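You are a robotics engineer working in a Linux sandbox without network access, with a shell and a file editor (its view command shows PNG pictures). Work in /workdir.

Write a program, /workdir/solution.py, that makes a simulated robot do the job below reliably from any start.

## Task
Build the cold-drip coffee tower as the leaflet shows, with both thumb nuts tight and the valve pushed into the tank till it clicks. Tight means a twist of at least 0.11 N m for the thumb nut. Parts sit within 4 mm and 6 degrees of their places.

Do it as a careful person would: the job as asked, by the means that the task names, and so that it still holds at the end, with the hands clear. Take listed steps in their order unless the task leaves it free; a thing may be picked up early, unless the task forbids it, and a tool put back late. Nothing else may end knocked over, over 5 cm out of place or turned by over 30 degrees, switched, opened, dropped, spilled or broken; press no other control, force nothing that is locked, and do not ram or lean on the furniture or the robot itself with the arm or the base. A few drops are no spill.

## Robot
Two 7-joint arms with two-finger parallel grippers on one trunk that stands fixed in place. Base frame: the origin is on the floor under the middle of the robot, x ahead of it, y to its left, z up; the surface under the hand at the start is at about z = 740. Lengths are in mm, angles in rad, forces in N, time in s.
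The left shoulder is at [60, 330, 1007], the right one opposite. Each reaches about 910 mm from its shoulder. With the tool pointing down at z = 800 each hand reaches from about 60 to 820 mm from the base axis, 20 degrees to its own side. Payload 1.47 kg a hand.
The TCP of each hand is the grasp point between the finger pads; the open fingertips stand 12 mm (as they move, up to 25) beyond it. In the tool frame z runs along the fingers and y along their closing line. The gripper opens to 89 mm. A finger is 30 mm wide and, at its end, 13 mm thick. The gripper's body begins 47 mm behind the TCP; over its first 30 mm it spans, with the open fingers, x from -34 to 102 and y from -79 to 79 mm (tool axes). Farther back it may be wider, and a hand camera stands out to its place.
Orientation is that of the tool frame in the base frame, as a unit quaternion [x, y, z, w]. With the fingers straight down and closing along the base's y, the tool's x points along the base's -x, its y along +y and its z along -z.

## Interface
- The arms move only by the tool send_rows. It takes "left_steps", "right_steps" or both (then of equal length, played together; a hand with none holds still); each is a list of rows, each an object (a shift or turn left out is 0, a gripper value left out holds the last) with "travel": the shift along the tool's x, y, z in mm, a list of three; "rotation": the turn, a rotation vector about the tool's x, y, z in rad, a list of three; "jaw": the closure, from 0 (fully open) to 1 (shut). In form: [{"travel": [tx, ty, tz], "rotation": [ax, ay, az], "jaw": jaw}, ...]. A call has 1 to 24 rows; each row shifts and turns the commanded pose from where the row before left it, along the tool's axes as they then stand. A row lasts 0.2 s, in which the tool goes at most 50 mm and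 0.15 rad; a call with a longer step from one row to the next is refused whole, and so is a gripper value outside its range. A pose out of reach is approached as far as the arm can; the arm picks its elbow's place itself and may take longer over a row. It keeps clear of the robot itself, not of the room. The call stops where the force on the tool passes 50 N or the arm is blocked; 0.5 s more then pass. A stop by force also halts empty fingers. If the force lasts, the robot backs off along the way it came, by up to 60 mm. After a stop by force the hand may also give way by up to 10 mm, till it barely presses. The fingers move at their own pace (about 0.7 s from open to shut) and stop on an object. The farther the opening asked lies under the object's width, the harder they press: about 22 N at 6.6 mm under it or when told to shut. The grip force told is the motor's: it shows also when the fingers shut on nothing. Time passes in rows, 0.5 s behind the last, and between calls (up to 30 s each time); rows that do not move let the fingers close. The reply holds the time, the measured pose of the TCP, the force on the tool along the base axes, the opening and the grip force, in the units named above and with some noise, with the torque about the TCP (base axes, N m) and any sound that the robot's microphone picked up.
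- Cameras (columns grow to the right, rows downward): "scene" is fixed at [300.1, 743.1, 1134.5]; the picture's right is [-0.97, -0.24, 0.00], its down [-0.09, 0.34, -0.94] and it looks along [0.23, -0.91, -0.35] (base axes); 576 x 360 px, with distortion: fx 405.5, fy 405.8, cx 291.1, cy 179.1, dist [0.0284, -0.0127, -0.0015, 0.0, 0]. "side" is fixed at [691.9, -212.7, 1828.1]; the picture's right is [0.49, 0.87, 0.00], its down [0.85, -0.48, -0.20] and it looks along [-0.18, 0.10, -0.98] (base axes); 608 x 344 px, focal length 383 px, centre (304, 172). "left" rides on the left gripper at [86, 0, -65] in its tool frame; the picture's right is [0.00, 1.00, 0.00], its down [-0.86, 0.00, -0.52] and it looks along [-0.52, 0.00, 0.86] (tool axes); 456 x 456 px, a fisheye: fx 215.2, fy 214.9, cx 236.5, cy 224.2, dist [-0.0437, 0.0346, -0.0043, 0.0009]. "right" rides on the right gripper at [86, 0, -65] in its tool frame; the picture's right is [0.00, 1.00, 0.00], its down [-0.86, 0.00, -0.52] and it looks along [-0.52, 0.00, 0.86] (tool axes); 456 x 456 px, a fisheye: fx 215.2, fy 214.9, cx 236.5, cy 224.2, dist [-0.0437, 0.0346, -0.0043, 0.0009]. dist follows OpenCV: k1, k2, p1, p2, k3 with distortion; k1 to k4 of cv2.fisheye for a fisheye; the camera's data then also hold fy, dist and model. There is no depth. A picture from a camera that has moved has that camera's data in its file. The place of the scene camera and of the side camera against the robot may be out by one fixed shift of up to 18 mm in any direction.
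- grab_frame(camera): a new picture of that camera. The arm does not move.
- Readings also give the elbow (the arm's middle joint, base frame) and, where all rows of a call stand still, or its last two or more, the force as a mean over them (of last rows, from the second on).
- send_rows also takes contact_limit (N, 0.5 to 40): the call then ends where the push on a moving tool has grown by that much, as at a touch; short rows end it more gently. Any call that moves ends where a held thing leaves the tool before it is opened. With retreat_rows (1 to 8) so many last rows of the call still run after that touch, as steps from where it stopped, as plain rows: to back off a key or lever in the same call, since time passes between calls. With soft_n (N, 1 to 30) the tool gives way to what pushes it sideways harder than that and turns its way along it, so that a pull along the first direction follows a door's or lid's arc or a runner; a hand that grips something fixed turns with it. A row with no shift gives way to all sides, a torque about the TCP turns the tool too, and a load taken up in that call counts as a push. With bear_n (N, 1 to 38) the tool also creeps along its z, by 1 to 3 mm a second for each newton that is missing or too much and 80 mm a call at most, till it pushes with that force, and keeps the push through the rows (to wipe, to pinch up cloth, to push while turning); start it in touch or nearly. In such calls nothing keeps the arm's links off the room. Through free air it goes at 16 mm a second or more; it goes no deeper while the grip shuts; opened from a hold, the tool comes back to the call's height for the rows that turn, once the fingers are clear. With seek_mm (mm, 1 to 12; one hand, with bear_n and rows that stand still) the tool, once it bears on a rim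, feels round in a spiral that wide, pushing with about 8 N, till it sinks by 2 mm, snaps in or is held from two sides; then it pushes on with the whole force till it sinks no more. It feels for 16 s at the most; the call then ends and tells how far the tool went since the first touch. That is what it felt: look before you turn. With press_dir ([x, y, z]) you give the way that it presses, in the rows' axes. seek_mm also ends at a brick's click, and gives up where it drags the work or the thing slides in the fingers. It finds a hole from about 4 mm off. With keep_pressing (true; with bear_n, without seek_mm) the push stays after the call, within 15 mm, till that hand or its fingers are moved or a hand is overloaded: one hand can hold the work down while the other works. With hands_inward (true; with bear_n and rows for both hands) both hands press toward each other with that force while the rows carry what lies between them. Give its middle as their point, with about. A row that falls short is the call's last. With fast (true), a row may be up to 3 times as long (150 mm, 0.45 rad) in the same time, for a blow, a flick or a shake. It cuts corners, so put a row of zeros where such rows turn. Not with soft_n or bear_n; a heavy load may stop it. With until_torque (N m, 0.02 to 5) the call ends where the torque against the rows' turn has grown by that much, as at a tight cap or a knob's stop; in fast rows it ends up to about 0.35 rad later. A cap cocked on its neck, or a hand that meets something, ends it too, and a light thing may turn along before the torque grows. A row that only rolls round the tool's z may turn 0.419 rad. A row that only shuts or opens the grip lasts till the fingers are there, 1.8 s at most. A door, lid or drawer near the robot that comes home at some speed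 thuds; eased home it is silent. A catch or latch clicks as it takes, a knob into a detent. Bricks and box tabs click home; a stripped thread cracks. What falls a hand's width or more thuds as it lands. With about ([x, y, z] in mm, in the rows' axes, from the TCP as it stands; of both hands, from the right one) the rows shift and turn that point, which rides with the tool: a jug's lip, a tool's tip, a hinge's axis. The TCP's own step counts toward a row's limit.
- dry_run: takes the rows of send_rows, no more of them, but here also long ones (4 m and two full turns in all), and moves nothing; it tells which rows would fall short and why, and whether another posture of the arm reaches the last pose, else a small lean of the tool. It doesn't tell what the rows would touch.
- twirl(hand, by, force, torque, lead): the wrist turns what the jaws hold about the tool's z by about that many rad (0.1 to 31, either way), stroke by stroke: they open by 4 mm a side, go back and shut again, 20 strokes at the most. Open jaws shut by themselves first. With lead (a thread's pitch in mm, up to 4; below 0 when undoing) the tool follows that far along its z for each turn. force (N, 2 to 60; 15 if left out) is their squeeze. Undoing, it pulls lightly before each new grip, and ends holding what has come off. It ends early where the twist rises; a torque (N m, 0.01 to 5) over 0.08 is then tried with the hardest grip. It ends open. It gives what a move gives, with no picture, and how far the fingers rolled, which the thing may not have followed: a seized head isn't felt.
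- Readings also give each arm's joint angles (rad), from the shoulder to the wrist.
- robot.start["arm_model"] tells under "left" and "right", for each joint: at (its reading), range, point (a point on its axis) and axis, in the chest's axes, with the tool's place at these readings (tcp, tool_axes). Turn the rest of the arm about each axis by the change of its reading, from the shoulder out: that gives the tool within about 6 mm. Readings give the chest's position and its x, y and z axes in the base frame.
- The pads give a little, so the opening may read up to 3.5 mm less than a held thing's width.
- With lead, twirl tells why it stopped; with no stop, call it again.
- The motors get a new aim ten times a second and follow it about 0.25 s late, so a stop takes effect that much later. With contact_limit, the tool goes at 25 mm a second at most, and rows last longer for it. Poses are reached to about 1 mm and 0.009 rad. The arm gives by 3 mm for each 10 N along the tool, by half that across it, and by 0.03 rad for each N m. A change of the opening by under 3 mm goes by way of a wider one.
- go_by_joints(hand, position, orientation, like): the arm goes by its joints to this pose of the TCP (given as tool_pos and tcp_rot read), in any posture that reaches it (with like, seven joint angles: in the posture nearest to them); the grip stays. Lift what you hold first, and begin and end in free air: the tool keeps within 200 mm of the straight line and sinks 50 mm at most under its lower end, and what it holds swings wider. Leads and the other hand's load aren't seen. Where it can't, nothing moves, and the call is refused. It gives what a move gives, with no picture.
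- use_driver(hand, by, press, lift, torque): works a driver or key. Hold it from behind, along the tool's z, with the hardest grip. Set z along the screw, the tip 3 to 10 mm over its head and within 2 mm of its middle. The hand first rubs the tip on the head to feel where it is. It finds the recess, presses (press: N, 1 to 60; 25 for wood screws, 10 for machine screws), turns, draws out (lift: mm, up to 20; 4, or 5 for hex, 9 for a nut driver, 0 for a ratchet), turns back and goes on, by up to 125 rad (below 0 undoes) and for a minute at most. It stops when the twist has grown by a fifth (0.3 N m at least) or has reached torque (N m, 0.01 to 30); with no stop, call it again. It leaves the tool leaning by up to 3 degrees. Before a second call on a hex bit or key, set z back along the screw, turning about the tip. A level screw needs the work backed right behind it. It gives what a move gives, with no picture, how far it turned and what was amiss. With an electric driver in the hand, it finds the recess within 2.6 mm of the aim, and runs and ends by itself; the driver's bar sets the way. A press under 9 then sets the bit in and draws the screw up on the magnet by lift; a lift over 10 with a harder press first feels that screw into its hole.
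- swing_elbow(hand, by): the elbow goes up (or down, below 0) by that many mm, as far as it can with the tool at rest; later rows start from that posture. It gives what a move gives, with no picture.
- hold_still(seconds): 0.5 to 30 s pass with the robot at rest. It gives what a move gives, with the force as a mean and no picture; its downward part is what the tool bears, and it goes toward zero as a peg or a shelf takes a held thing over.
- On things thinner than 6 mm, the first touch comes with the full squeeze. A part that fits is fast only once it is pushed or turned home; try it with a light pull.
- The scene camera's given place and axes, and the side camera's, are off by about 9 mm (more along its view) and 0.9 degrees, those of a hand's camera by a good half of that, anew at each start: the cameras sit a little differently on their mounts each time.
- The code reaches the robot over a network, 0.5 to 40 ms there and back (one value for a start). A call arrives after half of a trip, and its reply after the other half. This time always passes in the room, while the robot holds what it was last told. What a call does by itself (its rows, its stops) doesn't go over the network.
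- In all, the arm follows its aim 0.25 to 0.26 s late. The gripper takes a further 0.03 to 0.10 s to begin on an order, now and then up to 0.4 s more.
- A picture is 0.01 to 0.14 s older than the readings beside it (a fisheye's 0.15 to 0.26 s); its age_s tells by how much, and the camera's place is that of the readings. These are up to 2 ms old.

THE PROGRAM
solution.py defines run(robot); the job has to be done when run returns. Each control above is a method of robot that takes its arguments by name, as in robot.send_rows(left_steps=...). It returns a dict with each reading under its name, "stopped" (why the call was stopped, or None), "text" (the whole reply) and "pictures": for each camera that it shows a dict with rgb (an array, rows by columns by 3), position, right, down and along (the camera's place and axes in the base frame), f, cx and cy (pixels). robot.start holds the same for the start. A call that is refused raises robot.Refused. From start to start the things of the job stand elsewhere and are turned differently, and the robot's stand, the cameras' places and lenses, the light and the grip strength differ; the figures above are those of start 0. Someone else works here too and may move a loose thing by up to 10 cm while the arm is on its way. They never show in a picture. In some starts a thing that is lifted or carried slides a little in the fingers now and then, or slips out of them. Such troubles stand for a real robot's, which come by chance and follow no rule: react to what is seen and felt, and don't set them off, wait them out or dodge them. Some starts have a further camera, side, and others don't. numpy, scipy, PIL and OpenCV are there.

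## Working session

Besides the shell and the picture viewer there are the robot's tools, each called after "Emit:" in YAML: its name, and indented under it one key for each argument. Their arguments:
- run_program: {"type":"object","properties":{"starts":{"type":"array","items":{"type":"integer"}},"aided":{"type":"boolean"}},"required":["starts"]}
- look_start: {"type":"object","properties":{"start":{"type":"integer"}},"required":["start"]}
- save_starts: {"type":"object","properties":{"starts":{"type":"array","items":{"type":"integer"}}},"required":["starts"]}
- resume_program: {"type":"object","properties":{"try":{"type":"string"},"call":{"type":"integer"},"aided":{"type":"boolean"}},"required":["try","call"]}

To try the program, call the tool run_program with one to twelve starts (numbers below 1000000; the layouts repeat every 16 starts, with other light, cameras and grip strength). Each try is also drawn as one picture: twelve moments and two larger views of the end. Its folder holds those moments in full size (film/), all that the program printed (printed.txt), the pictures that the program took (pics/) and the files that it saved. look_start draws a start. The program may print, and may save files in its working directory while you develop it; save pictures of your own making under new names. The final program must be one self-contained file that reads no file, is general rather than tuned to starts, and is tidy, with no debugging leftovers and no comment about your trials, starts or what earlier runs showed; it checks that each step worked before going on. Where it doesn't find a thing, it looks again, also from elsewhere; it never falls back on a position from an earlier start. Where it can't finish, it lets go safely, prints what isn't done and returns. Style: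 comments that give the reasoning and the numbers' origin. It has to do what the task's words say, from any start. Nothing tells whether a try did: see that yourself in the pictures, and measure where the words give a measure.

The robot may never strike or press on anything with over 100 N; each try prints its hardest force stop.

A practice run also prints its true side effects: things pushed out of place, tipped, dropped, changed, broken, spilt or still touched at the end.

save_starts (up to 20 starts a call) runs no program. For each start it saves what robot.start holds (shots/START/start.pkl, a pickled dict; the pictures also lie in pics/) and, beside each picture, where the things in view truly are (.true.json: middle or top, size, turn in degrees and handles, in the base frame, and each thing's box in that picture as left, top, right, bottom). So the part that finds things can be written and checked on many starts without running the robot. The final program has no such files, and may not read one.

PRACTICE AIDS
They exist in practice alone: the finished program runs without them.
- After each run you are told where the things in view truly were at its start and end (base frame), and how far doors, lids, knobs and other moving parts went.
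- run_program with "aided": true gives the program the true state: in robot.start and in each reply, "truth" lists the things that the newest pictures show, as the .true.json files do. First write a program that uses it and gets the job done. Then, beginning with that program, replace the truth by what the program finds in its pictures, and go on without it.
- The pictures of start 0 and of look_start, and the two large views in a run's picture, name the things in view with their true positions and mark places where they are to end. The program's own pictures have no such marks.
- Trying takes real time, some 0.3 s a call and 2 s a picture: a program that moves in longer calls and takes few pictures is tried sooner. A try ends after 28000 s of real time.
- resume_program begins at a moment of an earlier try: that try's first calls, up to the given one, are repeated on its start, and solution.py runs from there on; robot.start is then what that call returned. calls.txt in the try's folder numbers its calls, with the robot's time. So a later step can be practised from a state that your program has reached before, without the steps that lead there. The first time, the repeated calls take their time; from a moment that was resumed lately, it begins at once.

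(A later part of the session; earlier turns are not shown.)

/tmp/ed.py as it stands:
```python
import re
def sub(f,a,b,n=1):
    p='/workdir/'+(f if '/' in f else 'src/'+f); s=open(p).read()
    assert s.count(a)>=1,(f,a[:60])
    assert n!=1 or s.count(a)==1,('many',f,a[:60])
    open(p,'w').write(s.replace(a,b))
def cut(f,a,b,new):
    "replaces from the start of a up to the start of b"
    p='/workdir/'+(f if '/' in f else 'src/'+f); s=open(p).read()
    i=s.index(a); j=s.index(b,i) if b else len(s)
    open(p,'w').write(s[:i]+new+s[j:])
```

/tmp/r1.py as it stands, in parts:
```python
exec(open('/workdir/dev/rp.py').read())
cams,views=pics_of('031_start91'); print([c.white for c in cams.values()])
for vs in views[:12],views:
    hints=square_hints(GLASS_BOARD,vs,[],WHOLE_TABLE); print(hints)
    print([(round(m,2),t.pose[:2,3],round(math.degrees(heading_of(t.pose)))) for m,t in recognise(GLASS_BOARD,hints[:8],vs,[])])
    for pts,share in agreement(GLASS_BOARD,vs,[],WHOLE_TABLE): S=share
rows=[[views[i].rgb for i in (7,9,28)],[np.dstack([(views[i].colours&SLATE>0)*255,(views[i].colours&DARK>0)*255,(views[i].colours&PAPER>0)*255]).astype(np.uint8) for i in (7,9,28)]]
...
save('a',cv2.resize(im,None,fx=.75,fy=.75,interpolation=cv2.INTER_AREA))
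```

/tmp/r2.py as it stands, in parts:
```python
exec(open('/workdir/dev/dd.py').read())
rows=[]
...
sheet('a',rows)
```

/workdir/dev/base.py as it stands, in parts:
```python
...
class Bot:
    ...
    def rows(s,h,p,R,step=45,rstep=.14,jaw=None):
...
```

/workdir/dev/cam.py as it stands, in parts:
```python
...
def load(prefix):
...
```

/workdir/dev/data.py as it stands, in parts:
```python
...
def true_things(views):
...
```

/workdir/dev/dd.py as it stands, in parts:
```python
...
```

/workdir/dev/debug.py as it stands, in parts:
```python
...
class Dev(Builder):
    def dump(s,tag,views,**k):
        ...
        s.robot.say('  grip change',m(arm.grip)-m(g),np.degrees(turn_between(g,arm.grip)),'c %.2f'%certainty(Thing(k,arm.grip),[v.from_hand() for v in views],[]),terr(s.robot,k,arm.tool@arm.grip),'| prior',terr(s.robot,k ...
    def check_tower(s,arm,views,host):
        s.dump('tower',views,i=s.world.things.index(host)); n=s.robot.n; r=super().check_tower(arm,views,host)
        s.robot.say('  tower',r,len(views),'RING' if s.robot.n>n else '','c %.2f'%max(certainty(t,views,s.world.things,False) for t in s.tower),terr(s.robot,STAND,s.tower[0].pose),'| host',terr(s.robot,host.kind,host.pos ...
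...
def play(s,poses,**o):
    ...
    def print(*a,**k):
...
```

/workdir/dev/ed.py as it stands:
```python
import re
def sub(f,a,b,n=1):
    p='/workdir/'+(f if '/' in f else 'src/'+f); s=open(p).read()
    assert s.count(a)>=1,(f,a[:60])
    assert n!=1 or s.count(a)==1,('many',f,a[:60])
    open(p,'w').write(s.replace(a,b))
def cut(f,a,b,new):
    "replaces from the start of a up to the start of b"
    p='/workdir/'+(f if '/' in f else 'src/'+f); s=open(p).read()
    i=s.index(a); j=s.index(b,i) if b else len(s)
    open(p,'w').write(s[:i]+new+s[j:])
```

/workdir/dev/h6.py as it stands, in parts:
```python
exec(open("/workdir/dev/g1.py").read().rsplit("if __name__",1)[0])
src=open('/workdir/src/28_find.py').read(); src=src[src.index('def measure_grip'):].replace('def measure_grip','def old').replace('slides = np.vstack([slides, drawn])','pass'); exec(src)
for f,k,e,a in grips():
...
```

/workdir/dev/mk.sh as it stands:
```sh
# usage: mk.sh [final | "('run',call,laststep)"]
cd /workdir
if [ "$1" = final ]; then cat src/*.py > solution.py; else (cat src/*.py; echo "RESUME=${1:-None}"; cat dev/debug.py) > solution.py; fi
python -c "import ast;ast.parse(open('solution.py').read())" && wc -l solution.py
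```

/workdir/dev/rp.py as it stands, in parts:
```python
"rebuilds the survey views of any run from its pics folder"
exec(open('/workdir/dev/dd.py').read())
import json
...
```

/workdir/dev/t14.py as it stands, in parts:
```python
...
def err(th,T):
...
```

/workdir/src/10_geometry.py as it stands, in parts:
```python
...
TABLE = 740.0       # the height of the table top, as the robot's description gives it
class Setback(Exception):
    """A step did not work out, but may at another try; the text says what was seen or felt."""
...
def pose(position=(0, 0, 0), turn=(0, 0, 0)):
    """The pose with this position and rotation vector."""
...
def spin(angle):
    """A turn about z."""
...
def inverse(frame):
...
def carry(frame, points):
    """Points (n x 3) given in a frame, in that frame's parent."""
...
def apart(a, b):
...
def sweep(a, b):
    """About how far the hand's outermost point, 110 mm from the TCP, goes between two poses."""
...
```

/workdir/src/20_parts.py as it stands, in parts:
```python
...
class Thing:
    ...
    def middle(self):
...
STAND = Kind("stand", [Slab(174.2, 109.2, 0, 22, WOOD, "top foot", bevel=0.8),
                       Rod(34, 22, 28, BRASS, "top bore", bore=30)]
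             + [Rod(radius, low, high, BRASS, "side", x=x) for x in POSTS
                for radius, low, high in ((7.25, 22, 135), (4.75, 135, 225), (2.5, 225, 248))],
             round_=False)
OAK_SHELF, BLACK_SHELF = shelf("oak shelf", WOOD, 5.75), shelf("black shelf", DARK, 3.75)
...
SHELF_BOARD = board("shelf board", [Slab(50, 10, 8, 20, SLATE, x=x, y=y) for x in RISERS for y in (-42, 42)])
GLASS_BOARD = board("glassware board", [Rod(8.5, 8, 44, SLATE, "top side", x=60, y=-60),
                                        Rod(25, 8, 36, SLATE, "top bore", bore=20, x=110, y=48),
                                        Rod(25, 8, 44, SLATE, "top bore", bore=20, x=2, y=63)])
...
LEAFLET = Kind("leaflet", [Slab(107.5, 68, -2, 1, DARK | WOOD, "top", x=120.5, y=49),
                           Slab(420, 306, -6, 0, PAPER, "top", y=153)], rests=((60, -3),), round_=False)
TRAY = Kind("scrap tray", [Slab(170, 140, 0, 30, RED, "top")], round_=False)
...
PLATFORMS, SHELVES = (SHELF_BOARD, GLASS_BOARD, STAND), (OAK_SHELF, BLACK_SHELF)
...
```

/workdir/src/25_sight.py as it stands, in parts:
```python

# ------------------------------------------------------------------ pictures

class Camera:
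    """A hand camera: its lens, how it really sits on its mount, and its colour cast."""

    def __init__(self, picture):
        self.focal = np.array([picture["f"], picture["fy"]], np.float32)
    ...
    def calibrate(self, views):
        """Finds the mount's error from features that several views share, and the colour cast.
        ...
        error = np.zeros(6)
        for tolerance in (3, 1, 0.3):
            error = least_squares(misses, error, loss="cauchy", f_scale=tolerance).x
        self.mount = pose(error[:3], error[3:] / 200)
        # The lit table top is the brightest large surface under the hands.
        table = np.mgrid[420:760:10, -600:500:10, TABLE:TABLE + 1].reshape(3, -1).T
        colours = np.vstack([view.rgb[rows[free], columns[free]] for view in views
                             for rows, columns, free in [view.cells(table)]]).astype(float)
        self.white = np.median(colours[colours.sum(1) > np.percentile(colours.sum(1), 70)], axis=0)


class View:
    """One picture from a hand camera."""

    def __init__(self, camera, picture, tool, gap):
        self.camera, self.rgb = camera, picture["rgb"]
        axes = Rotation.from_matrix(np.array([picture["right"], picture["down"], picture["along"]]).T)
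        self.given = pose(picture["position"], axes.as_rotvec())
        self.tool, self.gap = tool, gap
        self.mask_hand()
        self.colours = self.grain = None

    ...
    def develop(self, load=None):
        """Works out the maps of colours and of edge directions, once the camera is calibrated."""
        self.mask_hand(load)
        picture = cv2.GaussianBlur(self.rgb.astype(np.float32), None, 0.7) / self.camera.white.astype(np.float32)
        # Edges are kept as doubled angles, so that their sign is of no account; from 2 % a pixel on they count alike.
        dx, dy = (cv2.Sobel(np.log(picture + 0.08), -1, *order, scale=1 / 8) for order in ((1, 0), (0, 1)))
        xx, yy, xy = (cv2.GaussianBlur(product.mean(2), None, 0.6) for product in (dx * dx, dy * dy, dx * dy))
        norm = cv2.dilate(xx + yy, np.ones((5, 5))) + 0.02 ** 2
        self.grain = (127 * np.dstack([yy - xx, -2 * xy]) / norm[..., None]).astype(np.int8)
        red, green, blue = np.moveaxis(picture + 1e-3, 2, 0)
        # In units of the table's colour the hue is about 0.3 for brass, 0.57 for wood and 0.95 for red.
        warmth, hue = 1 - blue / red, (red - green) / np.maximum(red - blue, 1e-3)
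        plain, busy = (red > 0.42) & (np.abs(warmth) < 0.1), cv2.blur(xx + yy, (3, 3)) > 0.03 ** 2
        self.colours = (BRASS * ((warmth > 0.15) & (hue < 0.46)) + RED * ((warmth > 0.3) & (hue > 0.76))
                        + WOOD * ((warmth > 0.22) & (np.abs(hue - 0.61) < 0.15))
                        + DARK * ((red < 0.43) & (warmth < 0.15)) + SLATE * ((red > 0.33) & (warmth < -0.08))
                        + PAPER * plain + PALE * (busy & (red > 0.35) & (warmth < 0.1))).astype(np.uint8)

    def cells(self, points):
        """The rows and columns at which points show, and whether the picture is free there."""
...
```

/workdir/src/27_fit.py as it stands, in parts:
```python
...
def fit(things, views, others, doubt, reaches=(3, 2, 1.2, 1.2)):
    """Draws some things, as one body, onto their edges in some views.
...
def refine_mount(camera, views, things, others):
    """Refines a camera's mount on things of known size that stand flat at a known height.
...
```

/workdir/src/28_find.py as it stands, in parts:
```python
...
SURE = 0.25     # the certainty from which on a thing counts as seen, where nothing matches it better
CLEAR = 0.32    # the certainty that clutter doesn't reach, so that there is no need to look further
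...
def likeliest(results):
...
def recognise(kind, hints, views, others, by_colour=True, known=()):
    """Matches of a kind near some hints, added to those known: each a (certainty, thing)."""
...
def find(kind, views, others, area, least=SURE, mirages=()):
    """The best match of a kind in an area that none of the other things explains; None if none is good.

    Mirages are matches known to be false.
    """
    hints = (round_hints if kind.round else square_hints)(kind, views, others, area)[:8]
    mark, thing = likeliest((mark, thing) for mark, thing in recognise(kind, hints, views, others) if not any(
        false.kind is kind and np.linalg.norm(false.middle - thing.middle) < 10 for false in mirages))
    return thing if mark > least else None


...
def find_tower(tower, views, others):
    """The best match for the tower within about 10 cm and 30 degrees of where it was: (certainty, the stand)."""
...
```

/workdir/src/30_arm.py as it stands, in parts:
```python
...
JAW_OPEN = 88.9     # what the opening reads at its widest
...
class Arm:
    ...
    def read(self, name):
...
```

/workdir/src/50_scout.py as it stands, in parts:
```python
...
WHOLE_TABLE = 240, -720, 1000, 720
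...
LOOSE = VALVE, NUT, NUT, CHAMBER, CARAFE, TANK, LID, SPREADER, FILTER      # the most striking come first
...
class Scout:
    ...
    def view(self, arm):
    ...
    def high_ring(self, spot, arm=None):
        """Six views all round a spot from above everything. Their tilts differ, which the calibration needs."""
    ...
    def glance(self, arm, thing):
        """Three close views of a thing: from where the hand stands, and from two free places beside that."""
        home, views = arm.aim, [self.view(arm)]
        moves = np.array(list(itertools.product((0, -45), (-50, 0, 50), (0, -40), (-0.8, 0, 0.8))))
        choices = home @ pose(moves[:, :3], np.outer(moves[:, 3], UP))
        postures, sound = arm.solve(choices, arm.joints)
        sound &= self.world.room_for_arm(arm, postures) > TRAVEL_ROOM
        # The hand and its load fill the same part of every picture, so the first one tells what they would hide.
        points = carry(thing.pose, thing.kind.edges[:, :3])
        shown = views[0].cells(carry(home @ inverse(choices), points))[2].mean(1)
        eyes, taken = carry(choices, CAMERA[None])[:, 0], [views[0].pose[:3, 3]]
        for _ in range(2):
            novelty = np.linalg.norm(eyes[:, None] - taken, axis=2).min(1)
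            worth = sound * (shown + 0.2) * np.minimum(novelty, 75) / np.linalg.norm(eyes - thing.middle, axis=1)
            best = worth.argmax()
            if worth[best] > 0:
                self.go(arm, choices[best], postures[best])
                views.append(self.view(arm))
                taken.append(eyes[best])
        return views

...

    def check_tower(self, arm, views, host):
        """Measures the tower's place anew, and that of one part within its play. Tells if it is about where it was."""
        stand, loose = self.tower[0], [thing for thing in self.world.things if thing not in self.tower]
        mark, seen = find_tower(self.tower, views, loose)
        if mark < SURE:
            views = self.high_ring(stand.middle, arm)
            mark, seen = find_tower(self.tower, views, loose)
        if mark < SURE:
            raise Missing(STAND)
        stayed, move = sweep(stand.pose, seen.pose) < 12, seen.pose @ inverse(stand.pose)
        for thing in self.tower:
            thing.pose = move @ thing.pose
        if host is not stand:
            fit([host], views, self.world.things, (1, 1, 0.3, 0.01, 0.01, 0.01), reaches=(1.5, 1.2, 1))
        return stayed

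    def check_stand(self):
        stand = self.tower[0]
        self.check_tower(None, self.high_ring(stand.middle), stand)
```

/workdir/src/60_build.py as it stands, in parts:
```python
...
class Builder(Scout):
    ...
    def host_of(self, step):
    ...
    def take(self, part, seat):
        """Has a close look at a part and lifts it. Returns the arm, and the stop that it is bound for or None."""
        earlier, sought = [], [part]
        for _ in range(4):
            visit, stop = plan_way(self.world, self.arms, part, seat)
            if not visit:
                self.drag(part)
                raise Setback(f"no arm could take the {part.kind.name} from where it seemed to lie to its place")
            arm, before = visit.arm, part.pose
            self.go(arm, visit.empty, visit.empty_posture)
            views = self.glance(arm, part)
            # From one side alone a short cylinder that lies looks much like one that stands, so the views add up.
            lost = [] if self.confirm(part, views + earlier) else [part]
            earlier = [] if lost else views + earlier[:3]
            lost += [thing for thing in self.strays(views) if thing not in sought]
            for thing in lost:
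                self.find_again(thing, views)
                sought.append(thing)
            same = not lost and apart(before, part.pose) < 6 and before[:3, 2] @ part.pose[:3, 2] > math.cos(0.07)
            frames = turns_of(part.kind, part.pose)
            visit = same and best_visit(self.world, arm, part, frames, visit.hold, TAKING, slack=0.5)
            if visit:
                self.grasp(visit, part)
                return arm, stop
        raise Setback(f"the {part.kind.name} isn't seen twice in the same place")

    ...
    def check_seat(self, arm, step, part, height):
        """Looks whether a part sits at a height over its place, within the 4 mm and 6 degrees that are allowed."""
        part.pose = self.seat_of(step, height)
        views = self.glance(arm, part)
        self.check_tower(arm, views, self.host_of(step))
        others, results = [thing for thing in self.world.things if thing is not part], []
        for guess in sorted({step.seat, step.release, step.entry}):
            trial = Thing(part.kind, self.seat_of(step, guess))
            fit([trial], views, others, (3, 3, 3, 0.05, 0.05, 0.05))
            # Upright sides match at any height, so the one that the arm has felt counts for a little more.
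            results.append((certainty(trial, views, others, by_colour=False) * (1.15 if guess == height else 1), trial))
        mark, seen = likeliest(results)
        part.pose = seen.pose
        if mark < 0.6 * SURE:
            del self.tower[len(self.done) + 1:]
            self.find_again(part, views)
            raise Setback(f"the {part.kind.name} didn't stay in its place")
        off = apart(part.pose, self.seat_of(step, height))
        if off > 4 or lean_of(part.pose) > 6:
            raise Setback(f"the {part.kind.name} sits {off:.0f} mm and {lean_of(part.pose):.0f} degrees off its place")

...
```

```bash
cd /workdir; export OMP_NUM_THREADS=1 OPENBLAS_NUM_THREADS=1; cat > /tmp/e1.py <<'E'
exec(open('/workdir/dev/ed.py').read())
sub('25_sight.py','''        self.white = np.median(colours[colours.sum(1) > np.percentile(colours.sum(1), 70)], axis=0)
''','''        bright = np.median(colours[colours.sum(1) > np.percentile(colours.sum(1), 70)], axis=0)
        # An overexposed camera clips it, so the cast is taken from the palest spots that are not clipped.
        colours = colours[colours.max(1) < CLIPPED]
        cast = np.median(colours[colours.min(1) >= np.percentile(colours.min(1), 90)], axis=0)
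        self.white = cast * (bright / cast).max()
''')
sub('25_sight.py','''        picture = cv2.GaussianBlur(self.rgb.astype(np.float32), None, 0.7) / self.camera.white.astype(np.float32)
''','''        picture = (self.rgb / self.camera.white).astype(np.float32)
        # Nothing here is blue and bright, so a clipped channel is at least as strong as the others.
        picture = cv2.GaussianBlur(np.where(self.rgb < CLIPPED, picture, picture.max(2, keepdims=True)), None, 0.7)
''')
sub('25_sight.py','''# ------------------------------------------------------------------ pictures

''','''# ------------------------------------------------------------------ pictures

CLIPPED = 250       # from this value on, a colour channel may have run into the top of its range


''')
E
python /tmp/e1.py; cat dev/data.py | head -40; timeout 300 python /tmp/r1.py
```

```text
"loads the src modules and the survey data"
import sys,pickle,glob,time,os
for f in sorted(glob.glob('/workdir/src/*.py')): exec(compile(open(f).read(),f,'exec'))
cv2.setNumThreads(1)
np.set_printoptions(precision=2,suppress=True,linewidth=200)
def save(n,rgb,gain=1.0): cv2.imwrite('/workdir/view/'+n+'.png',np.clip(rgb[...,::-1]*gain,0,255).astype(np.uint8))
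SURVEYS=sorted(glob.glob('/workdir/runs/01[34]*/survey.pkl'))
NAMES={'drip stand':STAND,'small carafe':CARAFE,'oak shelf':OAK_SHELF,'grounds chamber':CHAMBER,'filter disc':FILTER,'drip spreader':SPREADER,'black shelf':BLACK_SHELF,'thumb nut':NUT,'water tank':TANK,'drip valve':VALVE,'tank lid':LID,'glassware board':GLASS_BOARD,'shelf board':SHELF_BOARD,'tower leaflet':LEAFLET,'scrap tray':TRAY}
def views_of(log):
    cams={}; views=[]
    for r in log:
        s=r.get('side') or list(r['pictures'])[0]; p=r['pictures'][s]; rd=r['readings']
        if s not in cams: cams[s]=Camera(p)
        v=View(cams[s],p,pose(rd[s+'_tool_pos'],Rotation.from_quat(rd[s+'_tcp_rot']).as_rotvec()),rd[s+'_finger_gap']); v.tag=r.get('tag'); v.truth=r['truth']; v.side=s; views.append(v)
    return cams,views
def true_thing(t):
    k=NAMES[t['name']]; a=math.radians(t['yaw'])
    if k is LEAFLET:
        T=pose([*t['centre'][:2],740],[0,0,a])@pose([0,-96.5,0],[math.pi/3,0,0])
    else: T=pose([*t['centre'][:2],t['foot_top_z'][0]],[0,0,a+(math.pi/2 if k in (GLASS_BOARD,SHELF_BOARD,TRAY) else 0)])
    th=Thing(k,T); th.t=t; return th
def true_things(views):
    out={}
    for v in views:
        for t in v.truth:
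            if t['name'] not in NAMES: continue
            key=t['name'] if t['name']!='thumb nut' else (round(t['centre'][0]/8),round(t['centre'][1]/8))
            out.setdefault(key,true_thing(t))
    return list(out.values())
def load(path,tags='good'):
    if tags=='good' and not os.path.exists(path+'.calgood'): tags=None
    c=path+'.cal%s'%(tags or '')
    log=pickle.load(open(path,'rb'))['log'] if path.endswith('.pkl') else [pickle.load(open(f,'rb')) for f in sorted(glob.glob(path+'/snap_*.pkl'))]
    cams,views=views_of(log)
    if not os.path.exists(c):
        for s,cam in cams.items(): cam.calibrate([v for v in views if v.side==s and (tags is None or v.tag==tags)])
        pickle.dump({s:(cam.mount,cam.white) for s,cam in cams.items()},open(c,'wb'))
    for s,x in pickle.load(open(c,'rb')).items(): cams[s].mount,cams[s].white=x
    for v in views: v.develop()
    return cams,views
[array([183.53, 166.59, 144.  ]), array([276.83, 267.33, 240.  ])]
[array([624.  ,  46.  ,  -3.14,   0.  ,   0.  ,   0.  ]), array([624.,  46.,   0.,   0.,   0.,   0.]), array([ 624.  , -480.  ,   -3.14,    0.  ,    0.  ,    0.  ]), array([ 624., -480.,    0.,    0.,    0.,    0.])]
[(0.2, array([623.8 ,  46.29]), 180), (0.27, array([623.81,  45.87]), 0), (0.24, array([ 624.98, -483.53]), -180), (0.36, array([ 624.62, -482.67]), 0)]
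[array([624.  ,  46.  ,  -3.14,   0.  ,   0.  ,   0.  ]), array([624.,  46.,   0.,   0.,   0.,   0.]), array([ 624.  , -482.  ,   -3.14,    0.  ,    0.  ,    0.  ]), array([ 624., -482.,    0.,    0.,    0.,    0.])]
[(0.18, array([624.85,  45.75]), -180), (0.22, array([623.28,  44.72]), 0), (0.24, array([ 625.11, -483.61]), -180), (0.41, array([ 624.78, -483.33]), 0)]
```

```bash
cd /workdir; export OMP_NUM_THREADS=1 OPENBLAS_NUM_THREADS=1; cat > dev/gain.py <<'E'
"replays a survey dump with the pictures brightened or darkened: gain.py TARGET RUN..."
exec(open('/workdir/dev/dd.py').read())
log=[]; _app=appraise
def appraise(*a,**k):
    r=_app(*a,**k); log.append(r); return r
target=float(sys.argv[1])
for run in sys.argv[2:]:
    d=pickle.load(open('/workdir/runs/%s/d001_survey.pkl'%run,'rb')); cams={}; views=[]; rng=np.random.default_rng(0)
    W={r['side']:r['white'] for r in d['views'] if r['white'] is not None}
    for r in d['views']:
        p=dict(r['pic']); im=cv2.imdecode(p['rgb'],1).astype(float)
        if target: 
            g=target/W[r['side']].max(); im=im*g+rng.normal(0,2.0*max(0,1-g)**.5,im.shape)
        p['rgb']=np.clip(im.round(),0,255).astype(np.uint8)
        cam=cams.setdefault(r['side'],Camera(p)); v=View(cam,p,r['tool'],r['gap']); v.truth=r['truth']; v.side=r['side']; v.high=r['tool'][2,3]>1040; views.append(v)
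    for s,cam in cams.items(): cam.calibrate([v for v in views if v.side==s][:6])
    for v in views: v.develop()
    T=true_things(views); large=[]; out=[]
    def rep(k,th):
        if not th: return out.append('%s MISSING %.2f'%(k.name,max([0]+[m for m,x in log])))
        c=[m for m,x in log if x is th][0]; e=err(th,T)
        out.append('%s %.2f%s'%(k.name.split()[-1],c,'' if e[0]<5 and abs(e[1])<8 else ' ERR %.0f %.0f'%e[:2]))
    for k in GLASS_BOARD, SHELF_BOARD, STAND, OAK_SHELF, BLACK_SHELF, LEAFLET, TRAY:
        log.clear(); th=find(k,views[:12],large,WHOLE_TABLE); rep(k,th); large+=[th] if th else []
    if len(large)>=6:
        if carry(inverse(large[1].pose), large[3].middle[None] / 2 + large[4].middle / 2)[0, 0] < 0: large[1].pose = large[1].pose @ spin(math.pi)
        for cam in cams.values(): refine_mount(cam,views[:12],large[:5],large)
        P=np.vstack([carry(t.pose,t.kind.skin) for t in large[:2]]); area=(P[:,0].min()-50,P[:,1].min()-130,P[:,0].max()+130,P[:,1].max()+130)
        for k in LOOSE:
            log.clear(); th=find(k,views,large,area); rep(k,th); large+=[th] if th else []
    print(run,[c.white.round() for c in cams.values()],', '.join(out),flush=True)
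E
(timeout 560 python dev/gain.py 280 031_start80 031_start82 031_start83 031_start85 031_start93 > /tmp/g280.txt 2>&1 &); timeout 560 python dev/gain.py 75 031_start80 031_start82 031_start83 031_start85 031_start93; sleep 5; cat /tmp/g280.txt
```

```text
031_start80 [array([75., 75., 70.]), array([75., 76., 72.])] board 0.35, board 0.47, stand 0.44, shelf 0.46, shelf 0.46, leaflet 0.35, tray 0.38, valve 0.31, nut 0.46, nut 0.46, chamber 0.43, carafe 0.42, tank 0.42, lid 0.44, spreader 0.46, disc 0.34
031_start82 [array([75., 75., 69.]), array([76., 75., 70.])] board 0.37, board 0.50, stand 0.42, shelf 0.42, shelf 0.41, leaflet 0.37, tray 0.37, valve 0.37, nut 0.51, nut 0.48, chamber 0.46, carafe 0.43, tank 0.43, lid 0.49, spreader 0.46, disc 0.34
031_start83 [array([75., 74., 71.]), array([75., 72., 67.])] board 0.37, board 0.53, stand 0.46, shelf 0.45, shelf 0.44, leaflet 0.43, tray 0.35, valve 0.32, nut 0.45, nut 0.36 ERR 4 -90, chamber 0.45, carafe 0.39, tank 0.42, lid 0.45, spreader 0.43, disc 0.44
031_start85 [array([76., 75., 70.]), array([75., 72., 69.])] board 0.38, board 0.46, stand 0.45, shelf 0.46, shelf 0.43, leaflet 0.49, tray 0.34 ERR 21 1, valve 0.42, nut 0.52, nut 0.35 ERR 4 -26, chamber 0.42, carafe 0.41, tank 0.45, lid 0.46, spreader 0.45, disc 0.35
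031_start93 [array([75., 73., 66.]), array([75., 72., 67.])] board 0.37, board 0.49, stand 0.44, shelf 0.48, shelf 0.46, leaflet 0.40, tray 0.37, valve 0.36, nut 0.42, nut 0.37, chamber 0.40, carafe 0.41, tank 0.38, lid 0.46, spreader 0.46, disc 0.36
031_start80 [array([269., 271., 255.]), array([263., 265., 255.])] board 0.33, board 0.47, stand 0.45, shelf 0.47, shelf 0.46, leaflet 0.32, tray 0.38, valve 0.31, nut 0.49, nut 0.45, chamber 0.42, carafe 0.40, tank 0.37, lid 0.44, spreader 0.45, disc 0.34
031_start82 [array([278., 278., 255.]), array([274., 274., 255.])] board 0.34, board 0.50, stand 0.42, shelf 0.44, shelf 0.44, leaflet 0.39, tray 0.34, valve 0.38, nut 0.49, nut 0.49, chamber 0.46, carafe 0.41, tank 0.41, lid 0.48, spreader 0.45, disc 0.34
031_start83 [array([273., 270., 255.]), array([281., 272., 253.])] board 0.37, board 0.50, stand 0.48, shelf 0.44, shelf 0.42, leaflet 0.42, tray 0.33, valve 0.33, nut 0.50, nut 0.35, chamber 0.43, carafe 0.41, tank 0.43, lid 0.44, spreader 0.46, disc 0.47
031_start85 [array([277., 272., 255.]), array([272., 264., 249.])] board 0.37, board 0.46, stand 0.47, shelf 0.47, shelf 0.46, leaflet 0.50, tray 0.33 ERR 23 -1, valve 0.43, nut 0.52, nut 0.35 ERR 4 -26, chamber 0.40, carafe 0.41, tank 0.46, lid 0.45, spreader 0.45, disc 0.35
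```

```bash
cd /workdir; export OMP_NUM_THREADS=1 OPENBLAS_NUM_THREADS=1; (timeout 560 python dev/gain.py 340 031_start80 031_start82 031_start83 > /tmp/g340.txt 2>&1 &); timeout 300 python /tmp/r2.py; cat /tmp/g280.txt | tail -1
```

```text
d027_tower [('black shelf', array([745., 135., 766.]))] [559.6  -64.12] [([559.0, -65.0, 864.0], -5.0)]
 before [0.15, 0.0, 0.22, 0.07, 0.0, 0.15]
 fit [558.43 -65.49] [0.17, 0.0, 0.11, 0.0, 0.0, 0.12]
 found 0.17027157781417807 [558.43 -65.49]
   [0.17, 0.0, 0.11, 0.0, 0.0, 0.12]
d032_tower [('black shelf', array([649., 137., 766.]))] [558.99 -64.34] [([559.0, -65.0, 864.0], -5.0)]
 before [0.25, 0.0, 0.27, 0.0, 0.0, 0.07]
 fit [557.89 -65.09] [0.23, 0.0, 0.33, 0.0, 0.0, 0.04]
 found 0.3311913350749683 [557.89 -65.09]
   [0.23, 0.0, 0.33, 0.0, 0.0, 0.04]
d033_tower [('black shelf', array([558., -65., 970.]))] [557.89 -65.09] [([559.0, -65.0, 864.0], -5.0)]
 before [0.22, 0.23, 0.09, 0.3, 0.0, 0.04]
 fit [557.68 -64.8 ] [0.26, 0.22, 0.0, 0.29, 0.0, 0.06]
 found 0.3926249839207648 [561.99 -54.02]
   [0.11, 0.2, 0.39, 0.0, 0.0, 0.0]
031_start93 [array([276., 266., 241.]), array([279., 270., 247.])] board 0.37, board 0.49, stand 0.44, shelf 0.50, shelf 0.45, leaflet 0.38, tray 0.36, valve 0.34, nut 0.43, nut 0.39, chamber 0.37, carafe 0.40, tank 0.38, lid 0.45, spreader 0.38, disc 0.39
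```

View /workdir/view/a.png

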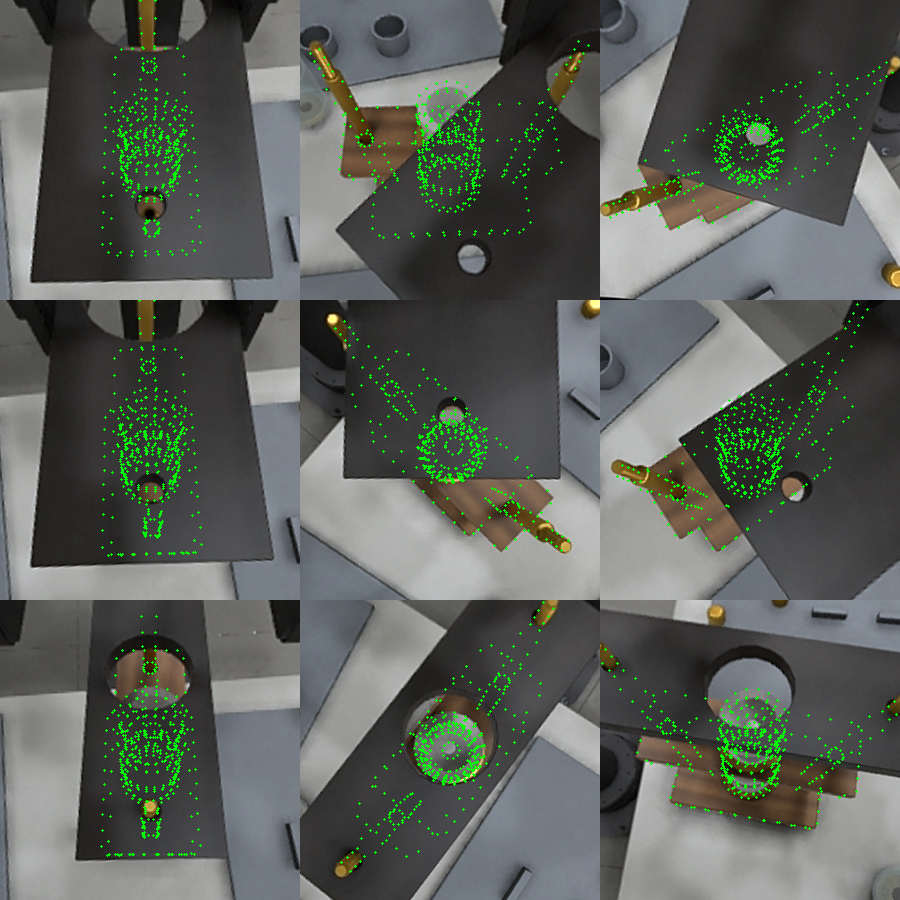

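```bash
cd /workdir; export OMP_NUM_THREADS=1 OPENBLAS_NUM_THREADS=1; cat > /tmp/e2.py <<'E'
exec(open('/workdir/dev/ed.py').read())
cut('50_scout.py','    def check_tower(self','    def check_stand(self','''    def check_tower(self, arm, views, host, tower=None):
        """Measures the tower's place anew, and that of one part within its play. Tells if it is about where it was."""
        tower = tower or self.tower
        stand, loose = tower[0], [thing for thing in self.world.things if thing not in tower]
        mark, seen = find_tower(tower, views, loose)
        # Close views show little of it, too little to be believed alone when they say that it has been moved.
        if mark < SURE or sweep(stand.pose, seen.pose) > 7 and len(views) < 4:
            views = self.high_ring(seen.middle if mark > SURE else stand.middle, arm)
            mark, seen = find_tower(tower, views, loose)
        if mark < SURE:
            raise Setback("the tower isn't to be seen about where it stood")
        stayed, move = sweep(stand.pose, seen.pose) < 12, seen.pose @ inverse(stand.pose)
        for thing in tower:
            thing.pose = move @ thing.pose
        if host is not stand:
            fit([host], views, self.world.things, (1, 1, 0.3, 0.01, 0.01, 0.01), reaches=(1.5, 1.2, 1))
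        return stayed

''')
sub('60_build.py','''        self.check_tower(arm, views, self.host_of(step))
        others, results''','''        # A shelf hides most of what is under it, so the part itself has to help in telling where the tower stands.
        self.check_tower(arm, views, self.host_of(step), self.tower[:len(self.done) + 1] + [part])
        others, results''')
sub('50_scout.py','''        moves = np.array(list(itertools.product((0, -45), (-50, 0, 50), (0, -40), (-0.8, 0, 0.8))))
''','''        aside = 100 if arm.load and arm.load.kind in SHELVES else 50        # a shelf has to be looked past
        moves = np.array(list(itertools.product((0, -45), (-aside, 0, aside), (0, -40), (-0.8, 0, 0.8))))
''')
cut('28_find.py','    Mirages are matches known','    return thing if mark > least else None','''    Mirages are matches that a close look has not borne out; only a very good match counts at their places.
    """
    def haunted(thing):
        return any(false.kind is kind and np.linalg.norm(false.middle - thing.middle) < 10 for false in mirages)

    hints = (round_hints if kind.round else square_hints)(kind, views, others, area)[:8]
    mark, thing = likeliest((mark, thing) for mark, thing in recognise(kind, hints, views, others)
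                            if mark > 1.2 * CLEAR or not haunted(thing))
''')
sub('60_build.py','''            same = not lost and apart(''','''            same = apart(''')
sub('dev/debug.py','''    def check_tower(s,arm,views,host):
        s.dump('tower',views,i=s.world.things.index(host)); n=s.robot.n; r=super().check_tower(arm,views,host)''','''    def check_tower(s,arm,views,host,tower=None):
        s.dump('tower',views,i=s.world.things.index(host)); n=s.robot.n; r=super().check_tower(arm,views,host,tower)''')
E
python /tmp/e2.py; cat /tmp/g340.txt; grep -v -e '^  File' -e ' survey ' runs/031_start80/log.txt | sed -n 28,75p | cut -c1-200
```

```text
numpy/_core/fromnumeric.py:3860: RuntimeWarning: Mean of empty slice.
  return _methods._mean(a, axis=axis, dtype=dtype,
numpy/_core/_methods.py:136: RuntimeWarning: invalid value encountered in divide
  ret = um.true_divide(
/workdir/src/25_sight.py:128: RuntimeWarning: invalid value encountered in cast
  self.grain = (127 * np.dstack([yy - xx, -2 * xy]) / norm[..., None]).astype(np.int8)
031_start80 [array([nan, nan, nan]), array([nan, nan, nan])] glassware board MISSING 0.00, shelf board MISSING 0.00, stand MISSING 0.00, oak shelf MISSING 0.00, black shelf MISSING 0.00, leaflet MISSING 0.00, scrap tray MISSING 0.00
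031_start82 [array([nan, nan, nan]), array([nan, nan, nan])] glassware board MISSING 0.00, shelf board MISSING 0.00, stand MISSING 0.00, oak shelf MISSING 0.00, black shelf MISSING 0.00, leaflet MISSING 0.00, scrap tray MISSING 0.00
031_start83 [array([nan, nan, nan]), array([nan, nan, nan])] glassware board MISSING 0.00, shelf board MISSING 0.00, stand MISSING 0.00, oak shelf MISSING 0.00, black shelf MISSING 0.00, leaflet MISSING 0.00, scrap tray MISSING 0.00
196 362   confirm False 3 [] err [ 77.4 -83.1  11. ] tilt 0/72
196 362   stray grounds chamber err [ 77.4 -83.1  11. ] tilt 0/72
196 362 ## Looking for the grounds chamber again.
214 391   found again grounds chamber [ 595. -379.  773.] err [ 0.1 -0.1  0.6] tilt 72/72
224 412   confirm True 3 [(0.42, 72), (0.42, 72), (0.26, 49), (0.42, 72), (0.36, 104)] err [-0.1  0.1  0.5] tilt 72/72
224 412   grasp right slant 30 roll 0 hold [ 6.9  0.  80.7] cost 7.0 [-0.4  0.9 -0.   1.1  0.7  1.8 -1. ]
227 419   met stopped in row 9 (right hand): the force on the tool changed by as much as was asked; the  [  6.7 -25.8  20. ] [-0.1 -0.  -0.3] F [0.6, -0.2, 0.1] [0.01, 0.0, -0.06] gap 53.1 way 15
227 419 ## Setback: the fingers met something on their way in.
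247 448   tower True 6  c 0.49 err [ 0.  -0.3  0. ] tilt 0/0 yaw 0.5 | host err [ 0.  -0.3  0. ] tilt 0/0 yaw 0.5
247 448 == grounds chamber
257 469   confirm True 3 [(0.44, 72), (0.44, 72), (0.44, 72), (0.38, 105)] err [ 0.5 -0.2  0.6] tilt 72/72
257 469   grasp right slant 30 roll 0 hold [ 2.9  0.  82.7] cost 9.8 [-0.4  0.9 -0.2  1.1  0.8  1.8 -1.1]
260 477   met stopped in row 16 (right hand): the force on the tool changed by as much as was asked; the [ 1.4 -4.1  2.8] [-0.1  0.1  0.1] F [-0.9, 0.0, 0.1] [0.02, -0.03, 0.03] gap 53.0 way 16
260 477 ## Setback: the fingers met something on their way in.
280 506   tower True 6  c 0.50 err [ 0.1 -0.4 -0. ] tilt 0/0 yaw 0.5 | host err [ 0.1 -0.4 -0. ] tilt 0/0 yaw 0.5
280 506 == grounds chamber
289 521   confirm False 3 [(0.06, 0), (0.08, 47), (0.07, 9), (0.18, 68)] err [ 0.5 -0.2  0.6] tilt 72/72
289 521 ## Looking for the grounds chamber again.
366 651     adopt
368 658     astray left [-0.98 -0.45  1.32  2.29  0.51  1.03  2.36] [ 0.4  -0.09  0.03  2.32  0.    0.92  2.75] 1.8
378 672     adopt
403 721     astray right [ 0.82  0.52 -1.11  1.84  0.53  1.11  2.41] [-0.07  0.27 -0.06  1.86  0.02  1.    2.75] 2.0
428 767     adopt
436 782     astray left [-0.18  0.8   0.78  1.25 -0.56  1.31  0.85] [ 0.32  0.66 -0.02  1.27  0.01  1.21  0.57] 1.4
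440 788     adopt
462 826     astray right [ 0.38  0.56 -1.19  1.86  0.57  1.12  1.45] [-0.59  0.26 -0.04  1.89  0.01  1.    1.83] 2.5
466 832     adopt
499 892     adopt
510 905 ## Setback: the grounds chamber is nowhere to be seen.
532 950   tower True 6  c 0.50 err [ 0.  -0.5 -0. ] tilt 0/0 yaw 0.5 | host err [ 0.  -0.5 -0. ] tilt 0/0 yaw 0.5
532 950 == grounds chamber
572 1020     astray right [ 0.57 -1.   -0.54  2.15 -0.47  1.89 -0.95] [-0.35 -0.74 -0.14  2.18 -0.09  1.69 -1.51] 2.6
575 1030     adopt
602 1073   confirm True 3 [(0.43, 72), (0.43, 72), (0.28, 49), (0.44, 72), (0.39, 105)] err [ 0.4 -0.1  0.7] tilt 72/72
611 1089   confirm True 6 [(0.44, 72), (0.44, 72), (0.44, 72), (0.35, 102)] err [ 0.8 -0.2  0.5] tilt 72/72
611 1089   grasp right slant -60 roll 0 hold [-15.7   0.   65.9] cost -3.1 [ 0.1  0.9 -0.5  0.9  0.2  1.8 -2.3]
616 1099   held gap 40.0
626 1116   grip change [0. 0. 0.] [0. 0. 0.] c 0.00 err [-0.7 -0.3  0.9] tilt 39/40 | prior err [-0.7 -0.3  0.9] tilt 39/40
626 1116   tower True 3  c 0.41 err [ 0.7 -0.5  0. ] tilt 0/0 yaw 0.5 | host err [1.6 0.1 0.5] tilt 0/0 yaw 0.3
633 1127   let go: off plan [-0.9 -0.1  1.1] pokes [128.7, 132.4, 111.1]
644 1141   tower True 3  c 0.42 err [ 0.6 -0.2 -0. ] tilt 0/0 yaw 0.5 | host err [0.7 0.4 0.4] tilt 0/0 yaw 0.4
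644 1141   seat c 0.39 err [1.4 0.  0.2] tilt 0/0 z 110.2 cpu 151
644 1141 ## The grounds chamber is in place.
644 1141 == filter disc
654 1171   confirm True 3 [(0.37, 0), (0.38, 1), (0.37, 0)] err [ 0.9  0.1 -0. ] tilt 0/0
654 1171   grasp right slant -0 roll 0 hold [-0.   0.  52.4] cost -9.9 [-0.1  0.6 -0.5  1.7  0.3  0.9 -2.8]
659 1180   held gap 11.8
669 1198   grip change [0. 0. 0.] [0. 0. 0.] c 0.31 err [-0.   0.1 -0.3] tilt 0/0 | prior err [-0.   0.1 -0.3] tilt 0/0
```

```bash
cd /workdir; export OMP_NUM_THREADS=1 OPENBLAS_NUM_THREADS=1; python - <<'E'
exec(open('/workdir/dev/ed.py').read())
sub('25_sight.py','colours[colours.sum(1) > np.percentile','colours[colours.sum(1) >= np.percentile')
E
(timeout 400 python dev/gain.py 305 031_start80 031_start82 031_start83 > /tmp/g305.txt 2>&1 &); timeout 400 python dev/gain.py 340 031_start80 031_start82 031_start83; sleep 20; cat /tmp/g305.txt
```

```text
031_start80 [array([255., 270., 263.]), array([255., 267., 265.])] glassware board MISSING 0.00, shelf board MISSING 0.00, stand 0.44, shelf 0.46, black shelf MISSING 0.00, leaflet 0.27, tray 0.32
031_start82 [array([255., 269., 255.]), array([269., 274., 255.])] board 0.35, board 0.40 ERR 528 -1, stand 0.42, shelf 0.44, black shelf MISSING 0.00, leaflet 0.34, tray 0.34, drip valve MISSING 0.29, thumb nut MISSING 0.24, thumb nut MISSING 0.24, chamber 0.45, carafe 0.34, tank 0.28 ERR 9 0, tank lid MISSING 0.22, spreader 0.46, disc 0.34
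031_start83 [array([257., 262., 255.]), array([271., 269., 255.])] board 0.35, shelf board MISSING 0.00, stand 0.50, shelf 0.45, black shelf MISSING 0.08, leaflet 0.39, tray 0.36 ERR 10 1
031_start80 [array([262., 268., 255.]), array([255., 262., 255.])] board 0.34, board 0.46, stand 0.45, shelf 0.48, black shelf MISSING 0.00, leaflet 0.33, tray 0.34, valve 0.32, nut 0.48, nut 0.46, chamber 0.40, carafe 0.42, tank 0.35, lid 0.44, spreader 0.43, disc 0.34
031_start82 [array([276., 274., 255.]), array([270., 272., 255.])] board 0.34, board 0.46, stand 0.41, shelf 0.45, shelf 0.44, leaflet 0.37, tray 0.33, valve 0.38, nut 0.49, nut 0.49, chamber 0.45, carafe 0.42, tank 0.42, lid 0.49, spreader 0.46, disc 0.34
031_start83 [array([276., 271., 255.]), array([282., 271., 255.])] board 0.36, board 0.50, stand 0.48, shelf 0.46, shelf 0.45, leaflet 0.42, tray 0.32 ERR 6 0, valve 0.33, nut 0.48, nut 0.39, chamber 0.39, carafe 0.40, tank 0.41, lid 0.44, spreader 0.46, disc 0.46
```

```bash
cd /workdir; export OMP_NUM_THREADS=1 OPENBLAS_NUM_THREADS=1; cat > /tmp/w2.py <<'E'
exec(open('/workdir/dev/rp.py').read())
table = np.mgrid[420:760:10, -600:500:10, TABLE:TABLE + 1].reshape(3, -1).T
R={}
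for run in sorted(glob.glob('/workdir/runs/0[23][01236]_*')):
    run=os.path.basename(run)
    fs=[f for f in sorted(glob.glob('/workdir/runs/%s/pics/*_[lr]*.json'%run),key=lambda f:int(os.path.basename(f).split('_')[0])) if '/000_' not in f and 'true' not in f][:12]
    if len(fs)<12 or not os.path.exists('/workdir/runs/%s/d001_survey.pkl'%run): continue
    views=[];cams={}
    for f in fs:
        p=json.load(open(f)); p['rgb']=cv2.imread(f[:-4]+'png')[...,::-1].copy(); s=f[:-5].split('_')[-1]
        cam=cams.setdefault(s,Camera(p))
        given=pose(p['position'],Rotation.from_matrix(np.array([p['right'],p['down'],p['along']]).T).as_rotvec())
        v=View(cam,p,given@inverse(NOM),JAW_OPEN); v.side=s; views.append(v)
    for s in cams:
        colours = np.vstack([view.rgb[rows[free], columns[free]] for view in views if view.side==s for rows, columns, free in [view.cells(table)]]).astype(float)
        bright=np.median(colours[colours.sum(1) >= np.percentile(colours.sum(1), 70)], axis=0)
        b=colours[:,2]/(colours[:,0]+5)
        for q in (70,80,90):
            R.setdefault(q,[]).append(np.median(colours[b>np.percentile(b,q)],axis=0)/bright)
for q,r in R.items():
    r=np.array(r); print(q,len(r),r.mean(0),r.min(0),r.max(0),(r[:,2]/r[:,0]).mean(),(r[:,2]/r[:,0]).std(),(r[:,2]/r[:,0]).min(),(r[:,2]/r[:,0]).max(),(r[:,1]/r[:,0]).mean(),(r[:,1]/r[:,0]).std())
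E
timeout 500 python /tmp/w2.py
```

```text
70 70 [0.57 0.61 0.65] [0.52 0.55 0.59] [0.64 0.68 0.72] 1.1382255419352365 0.011057869975853724 1.1119293078055965 1.1649177538287012 1.0632557843539927 0.007088407439824563
80 70 [0.57 0.61 0.65] [0.51 0.55 0.59] [0.62 0.65 0.71] 1.1467333751084214 0.011089474360165172 1.1250000000000002 1.173254835996636 1.0659462311582146 0.007073319135324782
90 70 [0.58 0.62 0.67] [0.53 0.56 0.61] [0.65 0.68 0.74] 1.1531979554834768 0.011334849015284192 1.1299319727891157 1.1759160996316875 1.0678810731452444 0.007373096534110521
```

```bash
cd /workdir; export OMP_NUM_THREADS=1 OPENBLAS_NUM_THREADS=1; python - <<'E'
exec(open('/workdir/dev/ed.py').read())
cut('25_sight.py','        bright = np.median','\n\nclass View','''        self.white = np.median(colours[colours.sum(1) >= np.percentile(colours.sum(1), 70)], axis=0)
        if self.white.max() >= CLIPPED:
            # In overexposed pictures the boards, the bluest surface, tell it: they show about 0.6 of its red, green
            # and blue.
            colours = colours[colours.max(1) < CLIPPED]
            blueness = colours[:, 2] / (colours[:, 0] + 5)
            self.white = np.median(colours[blueness >= np.percentile(blueness, 70)], axis=0) / [0.57, 0.61, 0.655]
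''')
E
timeout 100 python /tmp/r1.py; (timeout 400 python dev/gain.py 275 031_start80 031_start82 031_start83 031_start85 > /tmp/g305.txt 2>&1 &); timeout 400 python dev/gain.py 340 031_start80 031_start82 031_start83 031_start85; sleep 10; cat /tmp/g305.txt
```

```text
[array([183., 166., 144.]), array([278.95, 263.93, 235.11])]
[array([ 624.  , -482.  ,   -3.14,    0.  ,    0.  ,    0.  ]), array([ 624., -482.,    0.,    0.,    0.,    0.]), array([624.  ,  46.  ,  -3.14,   0.  ,   0.  ,   0.  ]), array([624.,  46.,   0.,   0.,   0.,   0.])]
[(0.23, array([ 624.95, -483.49]), -180), (0.36, array([ 624.67, -482.72]), 0), (0.2, array([623.74,  46.28]), 180), (0.26, array([623.91,  45.97]), 0)]
[array([ 624.  , -482.  ,   -3.14,    0.  ,    0.  ,    0.  ]), array([ 624., -482.,    0.,    0.,    0.,    0.]), array([622.  ,  46.  ,  -3.14,   0.  ,   0.  ,   0.  ]), array([622.,  46.,   0.,   0.,   0.,   0.])]
[(0.24, array([ 625.12, -483.64]), -180), (0.41, array([ 624.79, -483.32]), 0), (0.17, array([627.43,  45.94]), 180), (0.24, array([624.61,  45.92]), 0)]
031_start80 [array([335., 338., 318.]), array([323., 323., 315.])] board 0.33, board 0.38, stand 0.44, shelf 0.46, shelf 0.46, leaflet 0.27, tray 0.32, valve 0.33, nut 0.46, nut 0.45, chamber 0.40, carafe 0.41, tank 0.27, lid 0.45, spreader 0.39, disc 0.33
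031_start82 [array([314., 311., 287.]), array([309., 310., 285.])] board 0.35, board 0.43, stand 0.41, shelf 0.44, shelf 0.43, leaflet 0.35, tray 0.33, valve 0.36, nut 0.49, nut 0.47, chamber 0.43, carafe 0.41, tank 0.38, lid 0.48, spreader 0.44, disc 0.35
031_start83 [array([319., 310., 295.]), array([305., 292., 276.])] board 0.36, board 0.37, stand 0.46, shelf 0.45, shelf 0.43, leaflet 0.39, tray 0.30 ERR 14 1, valve 0.32, nut 0.48, nut 0.36, chamber 0.38, carafe 0.39, tank 0.41, lid 0.45, spreader 0.45, disc 0.46
031_start85 [array([339., 331., 316.]), array([351., 338., 318.])] board 0.37, board 0.38, stand 0.43, shelf 0.48, shelf 0.45, leaflet 0.41, tray 0.35 ERR 22 -1, valve 0.42, nut 0.48, nut 0.35 ERR 4 -26, chamber 0.37, carafe 0.40, tank 0.45, lid 0.45, spreader 0.28 ERR 123 0, filter disc MISSING 0.26
031_start80 [array([274., 274., 256.]), array([270., 270., 263.])] board 0.33, board 0.46, stand 0.44, shelf 0.47, shelf 0.47, leaflet 0.34, tray 0.38, valve 0.35, nut 0.49, nut 0.45, chamber 0.42, carafe 0.41, tank 0.39, lid 0.44, spreader 0.45, disc 0.34
031_start82 [array([258., 256., 232.]), array([253., 252., 234.])] board 0.34, board 0.50, stand 0.42, shelf 0.45, shelf 0.45, leaflet 0.37, tray 0.35, valve 0.36, nut 0.49, nut 0.49, chamber 0.46, carafe 0.40, tank 0.42, lid 0.48, spreader 0.47, disc 0.35
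031_start83 [array([256., 248., 237.]), array([246., 233., 220.])] board 0.37, board 0.50, stand 0.48, shelf 0.45, shelf 0.41, leaflet 0.42, tray 0.34, valve 0.31, nut 0.49, nut 0.35, chamber 0.43, carafe 0.40, tank 0.43, lid 0.43, spreader 0.46, disc 0.46
031_start85 [array([274., 269., 252.]), array([286., 274., 258.])] board 0.37, board 0.42, stand 0.46, shelf 0.46, shelf 0.44, leaflet 0.48, tray 0.33 ERR 25 0, valve 0.42, nut 0.53, nut 0.36 ERR 4 -26, chamber 0.40, carafe 0.41, tank 0.45, lid 0.45, spreader 0.46, disc 0.35
```

```bash
cd /workdir; bash dev/mk.sh; df -h /workdir | tail -1
```

```text
2330 solution.py
/dev/vda        252G  7.0G   75G   9% /
```

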